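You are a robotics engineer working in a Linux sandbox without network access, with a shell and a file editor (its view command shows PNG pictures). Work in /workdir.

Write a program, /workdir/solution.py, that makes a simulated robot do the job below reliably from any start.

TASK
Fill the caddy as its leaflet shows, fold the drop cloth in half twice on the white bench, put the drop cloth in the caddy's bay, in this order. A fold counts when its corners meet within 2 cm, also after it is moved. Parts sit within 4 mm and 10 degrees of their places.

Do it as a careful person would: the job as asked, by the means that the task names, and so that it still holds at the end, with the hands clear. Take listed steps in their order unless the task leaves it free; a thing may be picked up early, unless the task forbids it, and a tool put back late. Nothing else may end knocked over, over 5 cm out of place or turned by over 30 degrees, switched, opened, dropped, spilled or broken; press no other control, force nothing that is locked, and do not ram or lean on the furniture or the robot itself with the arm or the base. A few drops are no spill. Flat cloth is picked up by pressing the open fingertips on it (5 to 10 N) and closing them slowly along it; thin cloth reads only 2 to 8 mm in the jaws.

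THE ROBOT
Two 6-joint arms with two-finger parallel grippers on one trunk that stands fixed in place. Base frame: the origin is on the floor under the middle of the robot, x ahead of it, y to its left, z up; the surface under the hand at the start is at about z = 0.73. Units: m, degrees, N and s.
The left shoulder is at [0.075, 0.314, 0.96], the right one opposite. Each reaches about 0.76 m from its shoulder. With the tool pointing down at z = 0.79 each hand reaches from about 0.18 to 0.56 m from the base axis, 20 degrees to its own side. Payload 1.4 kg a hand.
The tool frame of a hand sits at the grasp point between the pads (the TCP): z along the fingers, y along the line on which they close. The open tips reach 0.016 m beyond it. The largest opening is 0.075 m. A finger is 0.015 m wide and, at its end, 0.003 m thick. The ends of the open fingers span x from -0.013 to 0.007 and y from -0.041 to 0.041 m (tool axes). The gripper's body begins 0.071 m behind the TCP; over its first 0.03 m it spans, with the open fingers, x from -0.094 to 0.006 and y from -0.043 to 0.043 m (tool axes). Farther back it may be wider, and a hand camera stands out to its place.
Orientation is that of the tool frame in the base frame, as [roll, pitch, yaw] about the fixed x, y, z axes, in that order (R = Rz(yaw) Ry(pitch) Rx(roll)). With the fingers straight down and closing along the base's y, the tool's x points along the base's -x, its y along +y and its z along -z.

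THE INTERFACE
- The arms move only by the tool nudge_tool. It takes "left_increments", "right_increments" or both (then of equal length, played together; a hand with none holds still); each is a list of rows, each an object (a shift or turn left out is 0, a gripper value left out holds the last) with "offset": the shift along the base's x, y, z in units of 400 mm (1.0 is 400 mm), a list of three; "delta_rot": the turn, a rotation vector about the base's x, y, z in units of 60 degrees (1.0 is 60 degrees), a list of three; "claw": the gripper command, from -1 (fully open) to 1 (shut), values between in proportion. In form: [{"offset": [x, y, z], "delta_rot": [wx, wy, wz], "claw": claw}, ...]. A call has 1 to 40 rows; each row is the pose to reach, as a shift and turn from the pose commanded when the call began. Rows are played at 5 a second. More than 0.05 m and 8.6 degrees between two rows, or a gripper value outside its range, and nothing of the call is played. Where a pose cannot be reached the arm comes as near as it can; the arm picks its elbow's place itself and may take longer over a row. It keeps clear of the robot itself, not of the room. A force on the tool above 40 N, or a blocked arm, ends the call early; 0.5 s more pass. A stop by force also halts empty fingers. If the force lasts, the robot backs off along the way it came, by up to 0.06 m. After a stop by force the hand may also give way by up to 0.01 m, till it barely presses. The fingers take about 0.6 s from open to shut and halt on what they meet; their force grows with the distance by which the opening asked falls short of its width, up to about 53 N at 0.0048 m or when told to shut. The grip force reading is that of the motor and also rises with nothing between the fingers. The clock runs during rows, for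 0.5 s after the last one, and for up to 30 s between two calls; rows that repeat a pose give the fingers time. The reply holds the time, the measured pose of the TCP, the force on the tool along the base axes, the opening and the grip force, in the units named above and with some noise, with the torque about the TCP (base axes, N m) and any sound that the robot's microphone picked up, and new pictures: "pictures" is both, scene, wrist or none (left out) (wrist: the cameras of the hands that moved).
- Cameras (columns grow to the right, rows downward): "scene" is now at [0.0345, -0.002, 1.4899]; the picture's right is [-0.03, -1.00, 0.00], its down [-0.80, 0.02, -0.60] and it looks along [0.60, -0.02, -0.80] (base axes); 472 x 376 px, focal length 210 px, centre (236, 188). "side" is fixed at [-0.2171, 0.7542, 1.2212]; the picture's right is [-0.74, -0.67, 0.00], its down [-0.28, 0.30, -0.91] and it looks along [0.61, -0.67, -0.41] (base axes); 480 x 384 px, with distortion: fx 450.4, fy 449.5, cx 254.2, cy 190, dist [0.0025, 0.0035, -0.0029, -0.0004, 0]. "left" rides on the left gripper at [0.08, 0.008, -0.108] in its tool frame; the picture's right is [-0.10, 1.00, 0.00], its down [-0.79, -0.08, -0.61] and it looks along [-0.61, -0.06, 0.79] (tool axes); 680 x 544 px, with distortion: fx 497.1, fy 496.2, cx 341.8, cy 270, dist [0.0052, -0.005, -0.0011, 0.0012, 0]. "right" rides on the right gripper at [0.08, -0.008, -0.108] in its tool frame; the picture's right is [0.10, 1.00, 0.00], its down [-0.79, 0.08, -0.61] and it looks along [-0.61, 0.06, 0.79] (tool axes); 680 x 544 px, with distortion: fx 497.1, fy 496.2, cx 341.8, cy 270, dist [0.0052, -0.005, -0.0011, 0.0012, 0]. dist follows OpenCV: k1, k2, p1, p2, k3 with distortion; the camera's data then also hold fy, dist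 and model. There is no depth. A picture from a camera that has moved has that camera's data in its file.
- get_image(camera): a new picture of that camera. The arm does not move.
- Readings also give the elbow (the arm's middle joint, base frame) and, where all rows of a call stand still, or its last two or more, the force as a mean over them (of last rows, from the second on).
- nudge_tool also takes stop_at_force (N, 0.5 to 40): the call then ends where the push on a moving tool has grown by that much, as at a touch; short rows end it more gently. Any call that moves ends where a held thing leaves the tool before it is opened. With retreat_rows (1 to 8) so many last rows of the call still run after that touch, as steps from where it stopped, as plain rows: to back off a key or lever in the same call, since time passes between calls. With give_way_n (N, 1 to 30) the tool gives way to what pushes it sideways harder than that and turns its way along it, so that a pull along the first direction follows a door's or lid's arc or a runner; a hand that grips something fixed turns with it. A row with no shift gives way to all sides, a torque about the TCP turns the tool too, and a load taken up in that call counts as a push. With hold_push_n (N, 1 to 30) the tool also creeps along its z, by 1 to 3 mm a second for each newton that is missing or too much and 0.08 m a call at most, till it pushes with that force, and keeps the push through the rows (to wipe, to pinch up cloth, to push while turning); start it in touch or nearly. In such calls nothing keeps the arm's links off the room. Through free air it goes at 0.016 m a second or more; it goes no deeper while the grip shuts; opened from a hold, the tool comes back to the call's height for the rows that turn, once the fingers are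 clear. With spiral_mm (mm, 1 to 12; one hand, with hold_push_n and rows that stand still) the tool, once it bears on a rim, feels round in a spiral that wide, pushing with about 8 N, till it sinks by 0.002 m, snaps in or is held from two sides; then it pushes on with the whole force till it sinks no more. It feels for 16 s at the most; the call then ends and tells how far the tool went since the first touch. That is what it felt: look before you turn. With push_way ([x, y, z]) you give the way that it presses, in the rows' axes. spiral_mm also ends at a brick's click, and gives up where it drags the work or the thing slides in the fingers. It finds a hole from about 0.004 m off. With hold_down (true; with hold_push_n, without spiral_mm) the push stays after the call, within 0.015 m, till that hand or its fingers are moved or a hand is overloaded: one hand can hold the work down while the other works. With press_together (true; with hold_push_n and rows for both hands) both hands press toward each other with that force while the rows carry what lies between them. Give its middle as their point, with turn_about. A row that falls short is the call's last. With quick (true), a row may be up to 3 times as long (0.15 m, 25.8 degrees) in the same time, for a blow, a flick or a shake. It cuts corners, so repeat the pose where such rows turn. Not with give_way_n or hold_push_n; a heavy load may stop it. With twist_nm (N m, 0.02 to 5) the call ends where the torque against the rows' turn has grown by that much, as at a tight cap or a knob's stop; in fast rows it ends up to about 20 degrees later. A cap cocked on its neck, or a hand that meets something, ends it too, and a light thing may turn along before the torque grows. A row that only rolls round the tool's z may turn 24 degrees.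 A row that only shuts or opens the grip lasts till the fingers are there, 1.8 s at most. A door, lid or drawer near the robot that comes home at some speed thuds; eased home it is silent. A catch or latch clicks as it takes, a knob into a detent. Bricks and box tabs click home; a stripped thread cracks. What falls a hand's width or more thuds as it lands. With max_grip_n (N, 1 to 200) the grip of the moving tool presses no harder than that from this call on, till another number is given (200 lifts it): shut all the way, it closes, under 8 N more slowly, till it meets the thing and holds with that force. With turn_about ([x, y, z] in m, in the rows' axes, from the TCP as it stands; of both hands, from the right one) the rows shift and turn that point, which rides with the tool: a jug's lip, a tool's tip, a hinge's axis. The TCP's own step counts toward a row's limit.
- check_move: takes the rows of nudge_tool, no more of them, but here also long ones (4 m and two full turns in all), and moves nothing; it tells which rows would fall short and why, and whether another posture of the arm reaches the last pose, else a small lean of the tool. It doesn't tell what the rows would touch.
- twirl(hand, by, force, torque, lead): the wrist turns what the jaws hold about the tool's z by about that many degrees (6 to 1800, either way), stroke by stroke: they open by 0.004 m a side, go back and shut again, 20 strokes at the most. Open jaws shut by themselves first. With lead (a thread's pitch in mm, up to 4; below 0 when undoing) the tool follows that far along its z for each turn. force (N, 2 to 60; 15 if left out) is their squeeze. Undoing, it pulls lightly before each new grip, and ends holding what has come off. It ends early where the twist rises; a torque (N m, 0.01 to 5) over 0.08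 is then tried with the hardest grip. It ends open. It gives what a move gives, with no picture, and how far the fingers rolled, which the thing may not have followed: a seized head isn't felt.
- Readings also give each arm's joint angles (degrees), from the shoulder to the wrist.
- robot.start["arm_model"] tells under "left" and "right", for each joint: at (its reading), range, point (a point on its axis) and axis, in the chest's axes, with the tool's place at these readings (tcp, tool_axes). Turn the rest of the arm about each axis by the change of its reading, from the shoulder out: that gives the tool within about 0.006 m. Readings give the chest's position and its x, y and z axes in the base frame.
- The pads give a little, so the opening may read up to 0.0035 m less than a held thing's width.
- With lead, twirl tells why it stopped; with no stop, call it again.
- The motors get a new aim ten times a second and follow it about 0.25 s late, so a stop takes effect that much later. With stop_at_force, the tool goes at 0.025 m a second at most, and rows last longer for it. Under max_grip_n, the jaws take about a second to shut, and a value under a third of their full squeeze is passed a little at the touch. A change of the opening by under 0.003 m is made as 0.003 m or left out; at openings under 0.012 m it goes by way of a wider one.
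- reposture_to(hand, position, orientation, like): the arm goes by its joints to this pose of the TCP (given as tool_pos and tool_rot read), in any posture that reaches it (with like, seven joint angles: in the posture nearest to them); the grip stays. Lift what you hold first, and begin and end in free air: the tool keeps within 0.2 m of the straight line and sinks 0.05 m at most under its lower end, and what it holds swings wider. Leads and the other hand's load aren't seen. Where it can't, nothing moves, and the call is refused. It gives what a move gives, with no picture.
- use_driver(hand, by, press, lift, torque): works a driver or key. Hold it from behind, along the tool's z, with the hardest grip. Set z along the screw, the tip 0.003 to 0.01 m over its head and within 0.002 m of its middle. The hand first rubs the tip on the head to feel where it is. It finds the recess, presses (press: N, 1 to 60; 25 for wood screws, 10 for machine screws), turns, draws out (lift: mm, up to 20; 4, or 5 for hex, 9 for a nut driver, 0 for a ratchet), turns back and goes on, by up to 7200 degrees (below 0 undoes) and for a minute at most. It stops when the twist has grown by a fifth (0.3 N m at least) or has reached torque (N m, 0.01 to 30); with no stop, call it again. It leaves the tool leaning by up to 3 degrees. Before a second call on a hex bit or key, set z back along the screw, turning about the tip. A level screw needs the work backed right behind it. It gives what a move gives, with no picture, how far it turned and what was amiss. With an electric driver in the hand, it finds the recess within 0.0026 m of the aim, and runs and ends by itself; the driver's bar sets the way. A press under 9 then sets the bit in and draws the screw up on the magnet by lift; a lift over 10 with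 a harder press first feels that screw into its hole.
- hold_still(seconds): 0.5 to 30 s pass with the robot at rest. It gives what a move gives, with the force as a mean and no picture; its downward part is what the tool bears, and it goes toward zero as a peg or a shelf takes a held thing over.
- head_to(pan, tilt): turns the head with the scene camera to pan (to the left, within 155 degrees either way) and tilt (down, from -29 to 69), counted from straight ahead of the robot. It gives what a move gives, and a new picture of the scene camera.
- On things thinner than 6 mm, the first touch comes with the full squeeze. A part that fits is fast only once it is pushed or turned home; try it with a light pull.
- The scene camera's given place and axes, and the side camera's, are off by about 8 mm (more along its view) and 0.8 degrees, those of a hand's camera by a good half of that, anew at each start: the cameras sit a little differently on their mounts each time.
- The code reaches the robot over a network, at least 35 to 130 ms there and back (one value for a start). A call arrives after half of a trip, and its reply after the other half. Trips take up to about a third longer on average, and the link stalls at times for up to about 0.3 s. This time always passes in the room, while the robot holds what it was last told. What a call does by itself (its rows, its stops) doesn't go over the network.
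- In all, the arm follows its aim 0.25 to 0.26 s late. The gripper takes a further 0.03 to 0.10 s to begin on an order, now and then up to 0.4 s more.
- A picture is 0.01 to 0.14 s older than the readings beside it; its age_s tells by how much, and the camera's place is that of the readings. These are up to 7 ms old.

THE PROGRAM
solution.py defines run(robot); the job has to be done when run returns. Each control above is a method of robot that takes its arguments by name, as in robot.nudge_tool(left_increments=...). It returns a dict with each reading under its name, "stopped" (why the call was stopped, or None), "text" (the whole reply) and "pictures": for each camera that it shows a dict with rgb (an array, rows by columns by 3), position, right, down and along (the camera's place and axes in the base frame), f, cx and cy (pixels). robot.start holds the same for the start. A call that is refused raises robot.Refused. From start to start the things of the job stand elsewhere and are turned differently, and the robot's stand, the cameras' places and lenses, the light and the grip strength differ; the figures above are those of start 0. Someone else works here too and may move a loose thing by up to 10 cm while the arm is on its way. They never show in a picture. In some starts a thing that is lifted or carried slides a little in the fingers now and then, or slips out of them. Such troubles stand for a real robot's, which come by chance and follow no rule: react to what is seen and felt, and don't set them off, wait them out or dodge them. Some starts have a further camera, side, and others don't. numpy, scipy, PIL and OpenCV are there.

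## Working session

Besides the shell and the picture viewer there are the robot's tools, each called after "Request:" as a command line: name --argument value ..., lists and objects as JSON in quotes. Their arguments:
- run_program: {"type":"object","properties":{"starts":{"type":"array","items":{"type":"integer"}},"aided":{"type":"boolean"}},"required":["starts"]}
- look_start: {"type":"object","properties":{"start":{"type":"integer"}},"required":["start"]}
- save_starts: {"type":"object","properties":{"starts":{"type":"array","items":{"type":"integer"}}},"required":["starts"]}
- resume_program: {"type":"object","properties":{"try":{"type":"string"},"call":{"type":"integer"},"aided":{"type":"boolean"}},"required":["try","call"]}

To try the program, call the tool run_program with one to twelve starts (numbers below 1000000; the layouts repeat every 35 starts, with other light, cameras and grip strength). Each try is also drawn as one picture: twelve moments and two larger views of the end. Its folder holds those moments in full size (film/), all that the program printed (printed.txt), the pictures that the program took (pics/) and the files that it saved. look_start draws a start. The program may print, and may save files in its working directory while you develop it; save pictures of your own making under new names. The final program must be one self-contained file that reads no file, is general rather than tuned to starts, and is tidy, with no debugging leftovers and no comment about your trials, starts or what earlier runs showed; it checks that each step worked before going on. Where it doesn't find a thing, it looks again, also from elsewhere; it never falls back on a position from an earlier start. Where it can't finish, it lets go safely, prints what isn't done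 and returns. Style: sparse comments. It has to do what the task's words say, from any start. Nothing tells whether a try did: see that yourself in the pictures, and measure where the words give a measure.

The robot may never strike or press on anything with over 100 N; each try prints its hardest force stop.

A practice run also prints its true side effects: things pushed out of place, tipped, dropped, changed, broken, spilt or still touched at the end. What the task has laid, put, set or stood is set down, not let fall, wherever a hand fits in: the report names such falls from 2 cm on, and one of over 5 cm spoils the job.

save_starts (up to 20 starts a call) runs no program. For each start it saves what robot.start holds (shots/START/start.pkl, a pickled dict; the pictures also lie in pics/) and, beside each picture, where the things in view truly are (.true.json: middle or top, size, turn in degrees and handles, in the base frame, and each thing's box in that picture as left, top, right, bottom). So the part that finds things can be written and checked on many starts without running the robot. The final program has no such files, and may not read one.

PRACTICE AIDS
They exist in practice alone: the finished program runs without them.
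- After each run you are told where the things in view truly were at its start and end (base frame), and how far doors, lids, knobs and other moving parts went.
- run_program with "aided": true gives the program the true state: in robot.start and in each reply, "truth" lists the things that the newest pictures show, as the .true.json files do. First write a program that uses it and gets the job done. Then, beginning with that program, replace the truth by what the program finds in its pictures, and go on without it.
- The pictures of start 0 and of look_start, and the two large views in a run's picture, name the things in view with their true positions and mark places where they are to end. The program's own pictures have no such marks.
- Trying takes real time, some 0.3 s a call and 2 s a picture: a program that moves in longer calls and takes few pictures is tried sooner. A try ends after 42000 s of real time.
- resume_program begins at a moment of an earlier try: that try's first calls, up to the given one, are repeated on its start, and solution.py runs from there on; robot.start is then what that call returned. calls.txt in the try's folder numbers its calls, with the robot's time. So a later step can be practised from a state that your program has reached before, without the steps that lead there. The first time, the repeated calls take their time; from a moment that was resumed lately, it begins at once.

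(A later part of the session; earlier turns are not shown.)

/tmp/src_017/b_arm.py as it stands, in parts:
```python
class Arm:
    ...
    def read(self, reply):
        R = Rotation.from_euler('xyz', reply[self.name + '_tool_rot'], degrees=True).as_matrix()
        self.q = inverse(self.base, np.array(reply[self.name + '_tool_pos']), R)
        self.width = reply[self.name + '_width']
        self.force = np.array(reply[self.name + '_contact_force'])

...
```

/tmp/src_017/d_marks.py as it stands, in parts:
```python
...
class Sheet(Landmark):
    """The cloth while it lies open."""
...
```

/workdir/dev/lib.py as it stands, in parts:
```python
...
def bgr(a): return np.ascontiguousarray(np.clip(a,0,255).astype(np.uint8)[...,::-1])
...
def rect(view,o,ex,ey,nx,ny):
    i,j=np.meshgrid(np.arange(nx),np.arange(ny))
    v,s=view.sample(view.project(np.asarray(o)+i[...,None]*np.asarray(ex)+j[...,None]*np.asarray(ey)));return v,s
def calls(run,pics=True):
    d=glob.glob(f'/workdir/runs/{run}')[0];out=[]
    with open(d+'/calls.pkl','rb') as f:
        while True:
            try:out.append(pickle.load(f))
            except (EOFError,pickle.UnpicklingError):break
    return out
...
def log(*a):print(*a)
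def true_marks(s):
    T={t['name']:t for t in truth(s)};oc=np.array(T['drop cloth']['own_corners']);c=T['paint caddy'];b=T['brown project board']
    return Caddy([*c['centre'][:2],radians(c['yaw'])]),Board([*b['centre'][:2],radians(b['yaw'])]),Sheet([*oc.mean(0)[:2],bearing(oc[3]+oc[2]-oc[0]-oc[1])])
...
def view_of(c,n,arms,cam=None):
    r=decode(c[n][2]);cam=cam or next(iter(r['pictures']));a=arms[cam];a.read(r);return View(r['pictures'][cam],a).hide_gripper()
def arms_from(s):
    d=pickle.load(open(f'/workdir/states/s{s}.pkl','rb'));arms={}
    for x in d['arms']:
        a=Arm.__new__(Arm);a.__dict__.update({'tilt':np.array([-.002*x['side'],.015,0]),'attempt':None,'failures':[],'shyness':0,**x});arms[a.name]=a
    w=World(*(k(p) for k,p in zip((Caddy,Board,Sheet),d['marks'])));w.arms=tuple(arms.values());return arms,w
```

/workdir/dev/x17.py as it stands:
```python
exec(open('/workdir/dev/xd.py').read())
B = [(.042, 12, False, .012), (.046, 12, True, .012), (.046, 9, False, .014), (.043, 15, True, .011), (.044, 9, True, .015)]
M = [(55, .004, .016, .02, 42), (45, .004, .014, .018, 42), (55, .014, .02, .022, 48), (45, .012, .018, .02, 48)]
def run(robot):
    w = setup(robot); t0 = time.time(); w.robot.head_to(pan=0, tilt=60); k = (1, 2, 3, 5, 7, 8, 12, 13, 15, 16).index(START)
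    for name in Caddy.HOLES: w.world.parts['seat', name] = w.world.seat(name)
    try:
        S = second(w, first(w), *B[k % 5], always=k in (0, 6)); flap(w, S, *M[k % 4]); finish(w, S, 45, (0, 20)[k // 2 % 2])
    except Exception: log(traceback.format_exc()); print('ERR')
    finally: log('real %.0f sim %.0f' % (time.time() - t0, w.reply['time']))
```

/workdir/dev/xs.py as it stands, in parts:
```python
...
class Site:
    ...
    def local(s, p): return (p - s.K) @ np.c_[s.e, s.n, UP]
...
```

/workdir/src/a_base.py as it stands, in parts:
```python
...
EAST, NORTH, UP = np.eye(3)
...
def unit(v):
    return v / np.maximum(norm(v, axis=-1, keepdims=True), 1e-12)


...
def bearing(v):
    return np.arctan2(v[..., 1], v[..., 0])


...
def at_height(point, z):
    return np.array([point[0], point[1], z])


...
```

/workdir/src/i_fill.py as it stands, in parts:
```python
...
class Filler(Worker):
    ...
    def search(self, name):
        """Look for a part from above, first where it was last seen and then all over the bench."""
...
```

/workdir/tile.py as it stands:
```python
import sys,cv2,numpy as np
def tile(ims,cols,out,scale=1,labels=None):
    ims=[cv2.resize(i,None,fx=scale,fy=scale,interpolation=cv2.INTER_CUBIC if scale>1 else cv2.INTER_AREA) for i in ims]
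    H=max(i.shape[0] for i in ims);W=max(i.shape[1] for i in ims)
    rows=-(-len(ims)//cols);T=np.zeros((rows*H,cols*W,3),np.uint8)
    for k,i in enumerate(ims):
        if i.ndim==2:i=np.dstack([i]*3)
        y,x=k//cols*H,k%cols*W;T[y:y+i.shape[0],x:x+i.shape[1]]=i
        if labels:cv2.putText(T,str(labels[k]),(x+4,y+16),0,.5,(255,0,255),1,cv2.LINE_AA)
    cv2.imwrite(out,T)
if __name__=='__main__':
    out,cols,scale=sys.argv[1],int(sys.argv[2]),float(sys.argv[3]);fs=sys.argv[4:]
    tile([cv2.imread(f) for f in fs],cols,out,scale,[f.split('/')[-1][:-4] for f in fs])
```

```bash
cd /workdir; cat > /tmp/m.py <<'E'
exec(open('/workdir/dev/lib.py').read())
import re
ims=[]
for run in ('025','024'):
  for s in (1,2,3,5,7,8,12,13,15,16):
    C=calls(f'{run}_start{s}');L=open(f'/workdir/runs/{run}_start{s}/log.txt').read();c=np.array(eval(re.search(r'CLOTH FOLD1 \d+ t \d+ (\[\[.*?\]\])',L).group(1)))
    i=int(re.search(r'(\d+) over left',L.split('>> FOLD1')[1]).group(1))
    while 'left' not in (C[i][2].get('pictures') or {}): i-=1
    arms,world=arms_from(s);v=view_of(C,i,arms,'left');true=true_marks(s)[2]
    t=C[0][2]['truth'];t=t.get('things',t) if isinstance(t,dict) else t;oc=np.array([x for x in t if x['name']=='drop cloth'][0]['own_corners']);true=Sheet([*oc.mean(0)[:2],bearing(oc[3]+oc[2]-oc[0]-oc[1])])
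    c=world.sheet.world(true.local(c));side=unit((c[0]-c[1])*[1,1,0]);way=np.cross(side,UP);B=at_height((c[0]+c[1])/2,.7345)
    im,seen=rect(v,B-.01*way+.05*side,-.0005*side,.0005*way,200,260);im=im*seen[...,None]
    f=im.astype(float);y=(f[...,0]+f[...,1])/2-f[...,2];y=y-np.median(y[seen&(np.arange(260)[:,None]>120)]);m=(y>.5*y[120:,40:160].max())&seen;m[:120]=0;m[:,:40]=0;m[:,160:]=0
    lab,n=ndimage.label(m);k=np.argmax(ndimage.sum(m,lab,range(1,n+1)))+1;r,col=ndimage.center_of_mass(lab==k)
    b=f[...,2]-f[...,0];prof=np.array([np.median(b[j][seen[j]]) if seen[j].sum()>20 else np.nan for j in range(260)]);prof=prof[50:140]-np.nanmedian(prof[130:]);w_=np.nan_to_num(prof>np.nanmax(prof)/2);sc=(np.arange(50,140)*w_).sum()/w_.sum()
    print(run,s,'spot along %.1f side %.1f  stripes centre %.1f'%(r/2-10,50-col/2,sc/2-10));ims.append(bgr(im))
cv2.imwrite('/tmp/s.png',np.vstack([np.hstack(ims[:7]),np.hstack(ims[7:14])]))
E
python /tmp/m.py
```

```text
025 1 spot along 101.4 side -22.7  stripes centre 31.1
025 2 spot along 102.2 side -22.9  stripes centre 31.9
025 3 spot along 98.8 side -19.3  stripes centre 28.9
025 5 spot along 105.3 side -24.9  stripes centre 35.1
025 7 spot along 105.7 side -25.3  stripes centre 33.2
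025 8 spot along 100.1 side -23.6  stripes centre 30.1
025 12 spot along 97.9 side -24.1  stripes centre 28.1
025 13 spot along 99.2 side -21.1  stripes centre 29.6
025 15 spot along 99.1 side -22.4  stripes centre 29.0
025 16 spot along 105.7 side -25.0  stripes centre 35.2
024 1 spot along 98.3 side -23.8  stripes centre 29.4
024 2 spot along 98.5 side -24.4  stripes centre 30.4
024 3 spot along 98.7 side -20.9  stripes centre 28.9
024 5 spot along 106.2 side -23.2  stripes centre 33.8
024 7 spot along 103.7 side -22.0  stripes centre 32.0
024 8 spot along 101.0 side -25.0  stripes centre 30.8
024 12 spot along 103.4 side -23.5  stripes centre 32.4
024 13 spot along 95.0 side -21.9  stripes centre 27.2
024 15 spot along 103.6 side -22.3  stripes centre 31.5
024 16 spot along 105.8 side -24.9  stripes centre 34.9
```

View /tmp/s.png

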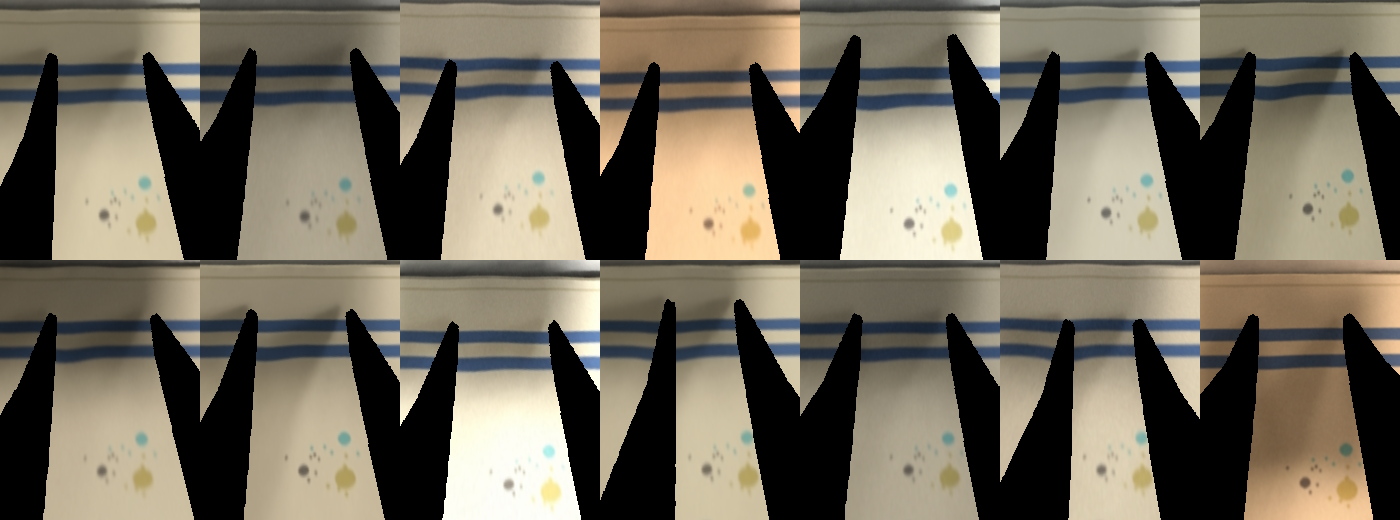

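```bash
cd /workdir && wc -l src/*.py dev/xb.py dev/xs.py dev/xd.py dev/x17.py dev/rec.py dev/y4.py && cat mk.sh && cat src/a_base.py src/b_arm.py
```

```text
   119 src/a_base.py
   241 src/b_arm.py
   193 src/c_view.py
   198 src/d_marks.py
   170 src/e_world.py
   150 src/f_hands.py
   269 src/g_parts.py
   143 src/h_grasp.py
   321 src/i_fill.py
    54 src/p_cloth.py
    91 dev/xb.py
    40 dev/xs.py
   109 dev/xd.py
    10 dev/x17.py
    60 dev/rec.py
     9 dev/y4.py
  2177 total
#!/bin/bash
# mk.sh driver : src + dev harness + experiment driver -> solution.py
cat /workdir/src/*.py /workdir/dev/rec.py /workdir/dev/$1.py > /workdir/solution.py && python -m py_compile /workdir/solution.py
"""Fill the paint caddy, fold the drop cloth twice and lay it in the caddy's bay."""
from contextlib import contextmanager, suppress
from copy import copy
from functools import cache, reduce
from itertools import chain
from typing import NamedTuple

import cv2
import numpy as np
from numpy import cos, pi, radians, sin
from numpy.linalg import norm
from scipy import ndimage
from scipy.optimize import least_squares
from scipy.spatial.transform import Rotation

BENCH = 0.73
EAST, NORTH, UP = np.eye(3)
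OPEN = 0.075


class Trouble(Exception):
    """A step could not be done."""


class Blocked(Trouble):
    """The arm did not get where it was sent."""


class Dropped(Exception):
    """What the hand held is gone."""


# ---------------------------------------------------------------- geometry

def turn(vector):
    return Rotation.from_rotvec(vector).as_matrix()


def turn_of(matrix):
    return Rotation.from_matrix(matrix).as_rotvec()


def about(axis, angle):
    angle = np.asarray(angle)[..., None, None]
    cross = np.cross(np.eye(3), axis)
    return np.eye(3) + sin(angle) * cross + (1 - cos(angle)) * (cross @ cross)


def unit(v):
    return v / np.maximum(norm(v, axis=-1, keepdims=True), 1e-12)


def level(angle):
    """Horizontal unit vectors."""
    return np.stack([cos(angle), sin(angle), np.zeros_like(angle)], -1)


def bearing(v):
    return np.arctan2(v[..., 1], v[..., 0])


def wrap(angle):
    return (angle + pi) % (2 * pi) - pi


def at_height(point, z):
    return np.array([point[0], point[1], z])


def frame_along(axis, side):
    x = unit(np.cross(side, axis))
    return np.c_[x, np.cross(axis, x), axis]


def hand_frame(heading, pitch):
    """Fingers down, then leaning forward by pitch towards heading."""
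    return about(UP, heading) @ about(NORTH, pi - pitch)


# -------------------------------------------------------------- kinematics

SHOULDER, UPPER_ARM, FOREARM, WRIST = np.array([[0.02, 0, 0.96], [0, 0, 0.264], [0.245, 0, 0.06], [0.074, 0, 0]])
TOOL_OFFSET = np.array([0.044, 0, 0.1663])
TOOL_AT_ZERO = about(NORTH, pi / 2)
JOINT_LOW = radians([-140, -88, -72, -88, -88, -118])
JOINT_HIGH = radians([140, 118, 85, 88, 88, 118])


def forward(base, q):
    """TCP, tool axes, and a point and an axis for each joint; for one or many postures."""
    q = np.moveaxis(q, -1, 0)
    swing = about(UP, q[0])
    upper, fore, wrist = (swing @ about(NORTH, angle) for angle in np.cumsum(q[1:4], 0))
    R = wrist @ about(UP, q[4]) @ about(EAST, q[5]) @ TOOL_AT_ZERO
    zero = np.zeros_like(R[..., 0])
    points = base + np.cumsum([zero, swing @ SHOULDER, upper @ UPPER_ARM, fore @ FOREARM, wrist @ WRIST, zero], 0)
    axes = np.array([swing[..., 2], swing[..., 1], swing[..., 1], swing[..., 1], wrist[..., 2], R[..., 2]])
    return points[5] + R @ TOOL_OFFSET, R, points, axes


def inverse(base, p, R):
    """Joint angles for one or many tool poses; the elbow bends past its limit where the arm is too short."""
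    centre = p - R @ TOOL_OFFSET - base
    swing = bearing(centre)
    M = about(UP, -swing) @ R @ TOOL_AT_ZERO.T
    dip = np.arctan2(-M[..., 2, 0], M[..., 0, 0])
    r = np.hypot(centre[..., 0], centre[..., 1]) - SHOULDER[0] - WRIST[0] * cos(dip)
    z = centre[..., 2] - SHOULDER[2] + WRIST[0] * sin(dip)
    upper, fore = norm(UPPER_ARM), norm(FOREARM)
    stretch = (r * r + z * z - upper ** 2 - fore ** 2) / (2 * upper * fore)
    bend = np.arccos(np.clip(stretch, -1, 1)) - np.sqrt(np.maximum(stretch - 1, 0))
    lift = np.arctan2(r, z) - np.arctan2(fore * sin(bend), upper + fore * cos(bend))
    elbow = bend - np.arctan2(FOREARM[0], FOREARM[2])
    return np.stack([swing, lift, elbow, dip - lift - elbow, np.arcsin(np.clip(M[..., 1, 0], -1, 1)),
                     np.arctan2(-M[..., 1, 2], M[..., 1, 1])], -1)


def margins(q):
    return np.minimum(q - JOINT_LOW, JOINT_HIGH - q)


class Arm:
    """One arm: its calibration, and commands that lead each joint by its friction lag."""

    def __init__(self, name, start):
        self.name = name
        self.side = 1 if name == 'left' else -1
        self.base = np.array([0.06, 0.3 * self.side, 0])
        self.offsets, self.shift, self.tilt = np.zeros(6), np.zeros(3), np.zeros(3)
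        self.read(start)
        self.aim = self.q.copy()
        self.opening = OPEN
        self.lag = np.stack([np.zeros(6), radians([0.25, 1.1, 0.8, 0.6, 0.7, 0.7])], 1)
        self.lag_cov = np.tile(np.diag(radians([0.3, 0.25]) ** 2), (6, 1, 1))
        camera = start['pictures'][name]
        p, R = forward(self.base, self.q)[:2]
        self.eye = R.T @ (camera['position'] - p), R.T @ camera_axes(camera)
        self.attempt, self.failures, self.shyness = None, [], 0

    @contextmanager
    def wary(self):
        """If the step fails, keep away from the pose that was attempted, and from the trunk if the arm was stopped."""
        try:
            yield
        except Trouble as trouble:
            log('TROUBLE', trouble)  #D
            self.failures.append(self.attempt)
            self.shyness += 0.005 * isinstance(trouble, Blocked)

    def take_heart(self):
        self.failures, self.shyness = [], 0

    def read(self, reply):
        R = Rotation.from_euler('xyz', reply[self.name + '_tool_rot'], degrees=True).as_matrix()
        self.q = inverse(self.base, np.array(reply[self.name + '_tool_pos']), R)
        self.width = reply[self.name + '_width']
        self.force = np.array(reply[self.name + '_contact_force'])

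    @property
    def mount(self):
        """The shift and turn by which the whole arm is off."""
        pivot, R = self.base + 0.96 * UP, turn(self.tilt + [0.002 * self.side, -0.015, 0])
        return pivot - R @ pivot + self.shift, R

    def chain(self, q=None):
        """Like forward, but as the arm truly stands."""
        origin, M = self.mount
        p, R, points, axes = forward(self.base, (self.q if q is None else q) + self.offsets)
        return p @ M.T + origin, M @ R, points @ M.T + origin, axes @ M.T

    def pose(self, q=None):
        return self.chain(q)[:2]

    def joints(self, p, R):
        origin, M = self.mount
        return inverse(self.base, (p - origin) @ M, M.T @ R) - self.offsets

    def slack(self, p, R):
        """How far the joints stay from their limits, in radians; negative out of reach."""
        return margins(self.joints(p, R)).min(-1)

    def jacobian(self, point):
        """How a point that rides with the tool moves with each joint."""
        _, _, origins, axes = self.chain()
        return np.cross(axes, point - origins).T

    def raised(self, p, R, z):
        """The pose lifted to at least that height, and drawn in as far as the reach demands."""
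        if z <= p[2]:
            return p, R
        points = at_height(p, z) - np.outer(np.arange(0, 0.15, 0.005), level(bearing(p - self.base)))
        return points[np.argmax(self.slack(points, R) > 0.03)], R

    def line(self, poses, start=None):
        """Joint path along straight lines through the poses."""
        q = self.q if start is None else start
        path, (p0, R0) = [q[None]], self.pose(q)
        for p, R in poses:
            w = turn_of(R @ R0.T)
            t = np.linspace(0, 1, 2 + int(max(norm(p - p0) / 0.01, norm(w) / 0.04)))[1:, None]
            path.append(self.joints(p0 + t * (p - p0), turn(t * w) @ R0))
            p0, R0 = p, R
        return self.checked(np.vstack(path))

    def arc(self, pose, start=None):
        """Joint path that turns all joints evenly."""
        q, goal = self.q if start is None else start, self.joints(*pose)
        return self.checked(np.linspace(q, goal, 2 + int(np.abs(goal - q).max() / 0.03)))

    def checked(self, path):
        if (margins(path[1:]) + [0, 0, 0.2, 0, 0, 0]).min() < -0.07:
            raise Trouble(f'the {self.name} hand cannot reach')
        return path

    def effort(self, path):
        """Progress along a joint path, in rows at full speed."""
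        p, R = forward(self.base, path)[:2]
        shifts, turns = norm(np.diff(p, axis=0), axis=1), norm(turn_of(R[1:] @ R[:-1].mT), axis=1)
        return np.r_[0, np.cumsum(np.maximum(shifts / 0.04, turns / 0.125) + 1e-6)]

    def lead(self, path):
        """Commands that drag the joints along the path."""
        middle, half = self.lag.T
        aims, aim, q = [], self.aim, self.q
        for goal in path:
            moving = np.abs(goal - q) > 0.08 * half + radians(0.02)
            aim = np.where(moving, goal + middle + half * np.sign(goal - q), aim)
            q = np.where(moving, goal, q)
            aims.append(np.clip(aim, JOINT_LOW, JOINT_HIGH))
        return aims

    def learn(self, before, aims):
        """Update each joint's dead band from the lag that is left after a free move."""
        middle, half = self.lag.T
        q, way = before, np.zeros(6)
        for aim in aims:
            dragged = np.clip(q, aim - middle - half, aim - middle + half)
            way = np.where(np.abs(dragged - q) > 1e-4, np.sign(dragged - q), way)
            q = dragged
        for j in np.flatnonzero(way):
            h = np.array([1, way[j]])
            travel = min(np.abs(self.q - before).max(), 0.5)
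            cov = self.lag_cov[j] + np.diag(radians([0.3, 0.15]) ** 2) * (travel + 0.02)
            gain = cov @ h / (h @ cov @ h + radians(0.15) ** 2)
            self.lag[j] += gain * (self.aim[j] - self.q[j] - h @ self.lag[j])
            self.lag_cov[j] = cov - np.outer(gain, h @ cov)
        self.lag[:, 1] = np.clip(self.lag[:, 1], radians(0.1), radians(2))
        self.lag[:, 0] = np.clip(self.lag[:, 0], *(self.aim - self.q + np.outer([-1.2, 1.2], self.lag[:, 1])))

    def forget_aim(self):
        """The robot has reset its command to about where the arm is."""
        self.aim = self.q.copy()
        self.lag[:, 0] = 0
        self.lag_cov[:] = np.diag(radians([0.6, 0.1]) ** 2)


def camera_axes(picture):
    u, _, vt = np.linalg.svd(np.c_[picture['right'], picture['down'], picture['along']])
    return u @ vt


class Body:
    """Plays joint paths on the robot."""

    def __init__(self, robot):
        self.robot = robot
        self.left, self.right = self.arms = Arm('left', robot.start), Arm('right', robot.start)
        self.reply = robot.start

    def call(self, control, **arguments):
        self.reply = getattr(self.robot, control)(**arguments)
        for arm in self.arms:
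            arm.read(self.reply)
        return self.reply

    def send(self, aims, openings=None, **options):
        """One call through the commanded joint angles; steps that are too long are split."""
        poses = {arm: [forward(arm.base, q)[:2] for q in [arm.aim, *aims[arm]]] for arm in aims}
        count = len(next(iter(aims.values())))
        widths = {arm: np.r_[arm.opening, np.broadcast_to((openings or {}).get(arm, arm.opening), count)] for arm in aims}
        rows = {arm: [] for arm in aims}
        for i in range(count):
            steps = {arm: (way[i + 1][0] - way[i][0], turn_of(way[i + 1][1] @ way[i][1].T)) for arm, way in poses.items()}
            parts = 1 + int(max(max(norm(d) / 0.049, norm(w) / 0.147) for d, w in steps.values()))
            for arm, (d, w) in steps.items():
                p, R = poses[arm][i]
                rows[arm] += [(p + t * d, turn(t * w) @ R, widths[arm][i + 1]) for t in np.arange(1, parts + 1) / parts]
        origin = {arm: poses[arm][0] for arm in aims}
        total = len(next(iter(rows.values())))
        for first in range(0, total, 40):
            arguments = dict(options)
            if first + 40 < total:
                arguments.pop('pictures', None)
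            for arm in aims:
                p0, R0 = origin[arm]
                arguments[arm.name + '_increments'] = [
                    {'offset': ((p - p0) / 0.4).tolist(), 'delta_rot': (turn_of(R @ R0.T) * 3 / pi).tolist(),
                     'claw': float(np.clip(1 - 2 * width / OPEN, -1, 1))} for p, R, width in rows[arm][first:first + 40]]
                origin[arm] = rows[arm][first:first + 40][-1][:2]
            reply = self.call('nudge_tool', **arguments)
            short = [arm for arm in aims if reply['stopped'] or f'{arm.name} hand out of reach' in reply['text']]
            for arm in aims:
                arm.aim, arm.opening = aims[arm][-1], widths[arm][-1]
            for arm in short:
                arm.forget_aim()
            if short:
                return False
        return True

    def move(self, paths, speed=1.0, openings=None, free=True, rest=0, **options):
        """Run joint paths together, easing in and out. False if the robot stopped short."""
        efforts = {arm: arm.effort(path) for arm, path in paths.items()}
        length = max(effort[-1] for effort in efforts.values()) / speed
        pace = [1.0]
        while sum(pace) < length:
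            i = np.arange(len(pace) + 1)
            pace = np.minimum(1, np.minimum(0.5 * (i + 1), 0.25 * 2.0 ** i[::-1]))
        t = np.r_[np.cumsum(pace) / sum(pace), np.ones(rest)]
        before = {arm: arm.q for arm in paths}
        aims = {arm: arm.lead(np.stack([np.interp(t * efforts[arm][-1], efforts[arm], joint) for joint in path.T], 1))
                for arm, path in paths.items()}
        done = self.send(aims, openings, **options)
        if done and free:
            for arm in paths:
                arm.learn(before[arm], aims[arm])
        return done

    def reach(self, goals, within=0.002, tries=3, speed=0.5, **options):
        """Straight to the goal poses, then correct what is left."""
        for _ in range(tries):
            if not self.move({arm: arm.line([pose]) for arm, pose in goals.items()}, speed, **options):
                return False
            goals = {arm: (p, R) for arm, (p, R) in goals.items()
                     if norm(arm.pose()[0] - p) > within or norm(turn_of(arm.pose()[1] @ R.T)) > 10 * within}
            if not goals:
                break
        return True

    def inch(self, arm, *steps, free=True, **options):
        """Turn a few joints by these steps in turn, while their friction holds the others."""
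        middle, half = arm.lag.T
        before, q, aims = arm.q, arm.q, []
        for step in steps:
            rows = 2 + int(np.abs(step).max() / 0.015)
            aims += list(q + middle + half * np.sign(step) + np.outer(np.arange(1, rows + 1) / rows, step))
            q = q + step
        done = self.send({arm: aims + aims[-1:]}, **options)
        if done and free:
            arm.learn(before, aims)
        return done

    def ease(self, *arms):
        """Stop pushing, without moving."""
        return self.send({arm: [arm.q + arm.lag[:, 0]] * 2 for arm in arms})

    def grip(self, openings, rows=1, **options):
        """Change the openings evenly over some rows while the arms stand still."""
        ramps = {arm: np.linspace(min(arm.opening, arm.width) if width < arm.width else arm.width, width, rows + 1)[1:]
                 for arm, width in openings.items()}
        return self.send({arm: [arm.aim] * rows for arm in openings}, ramps, **options)
```

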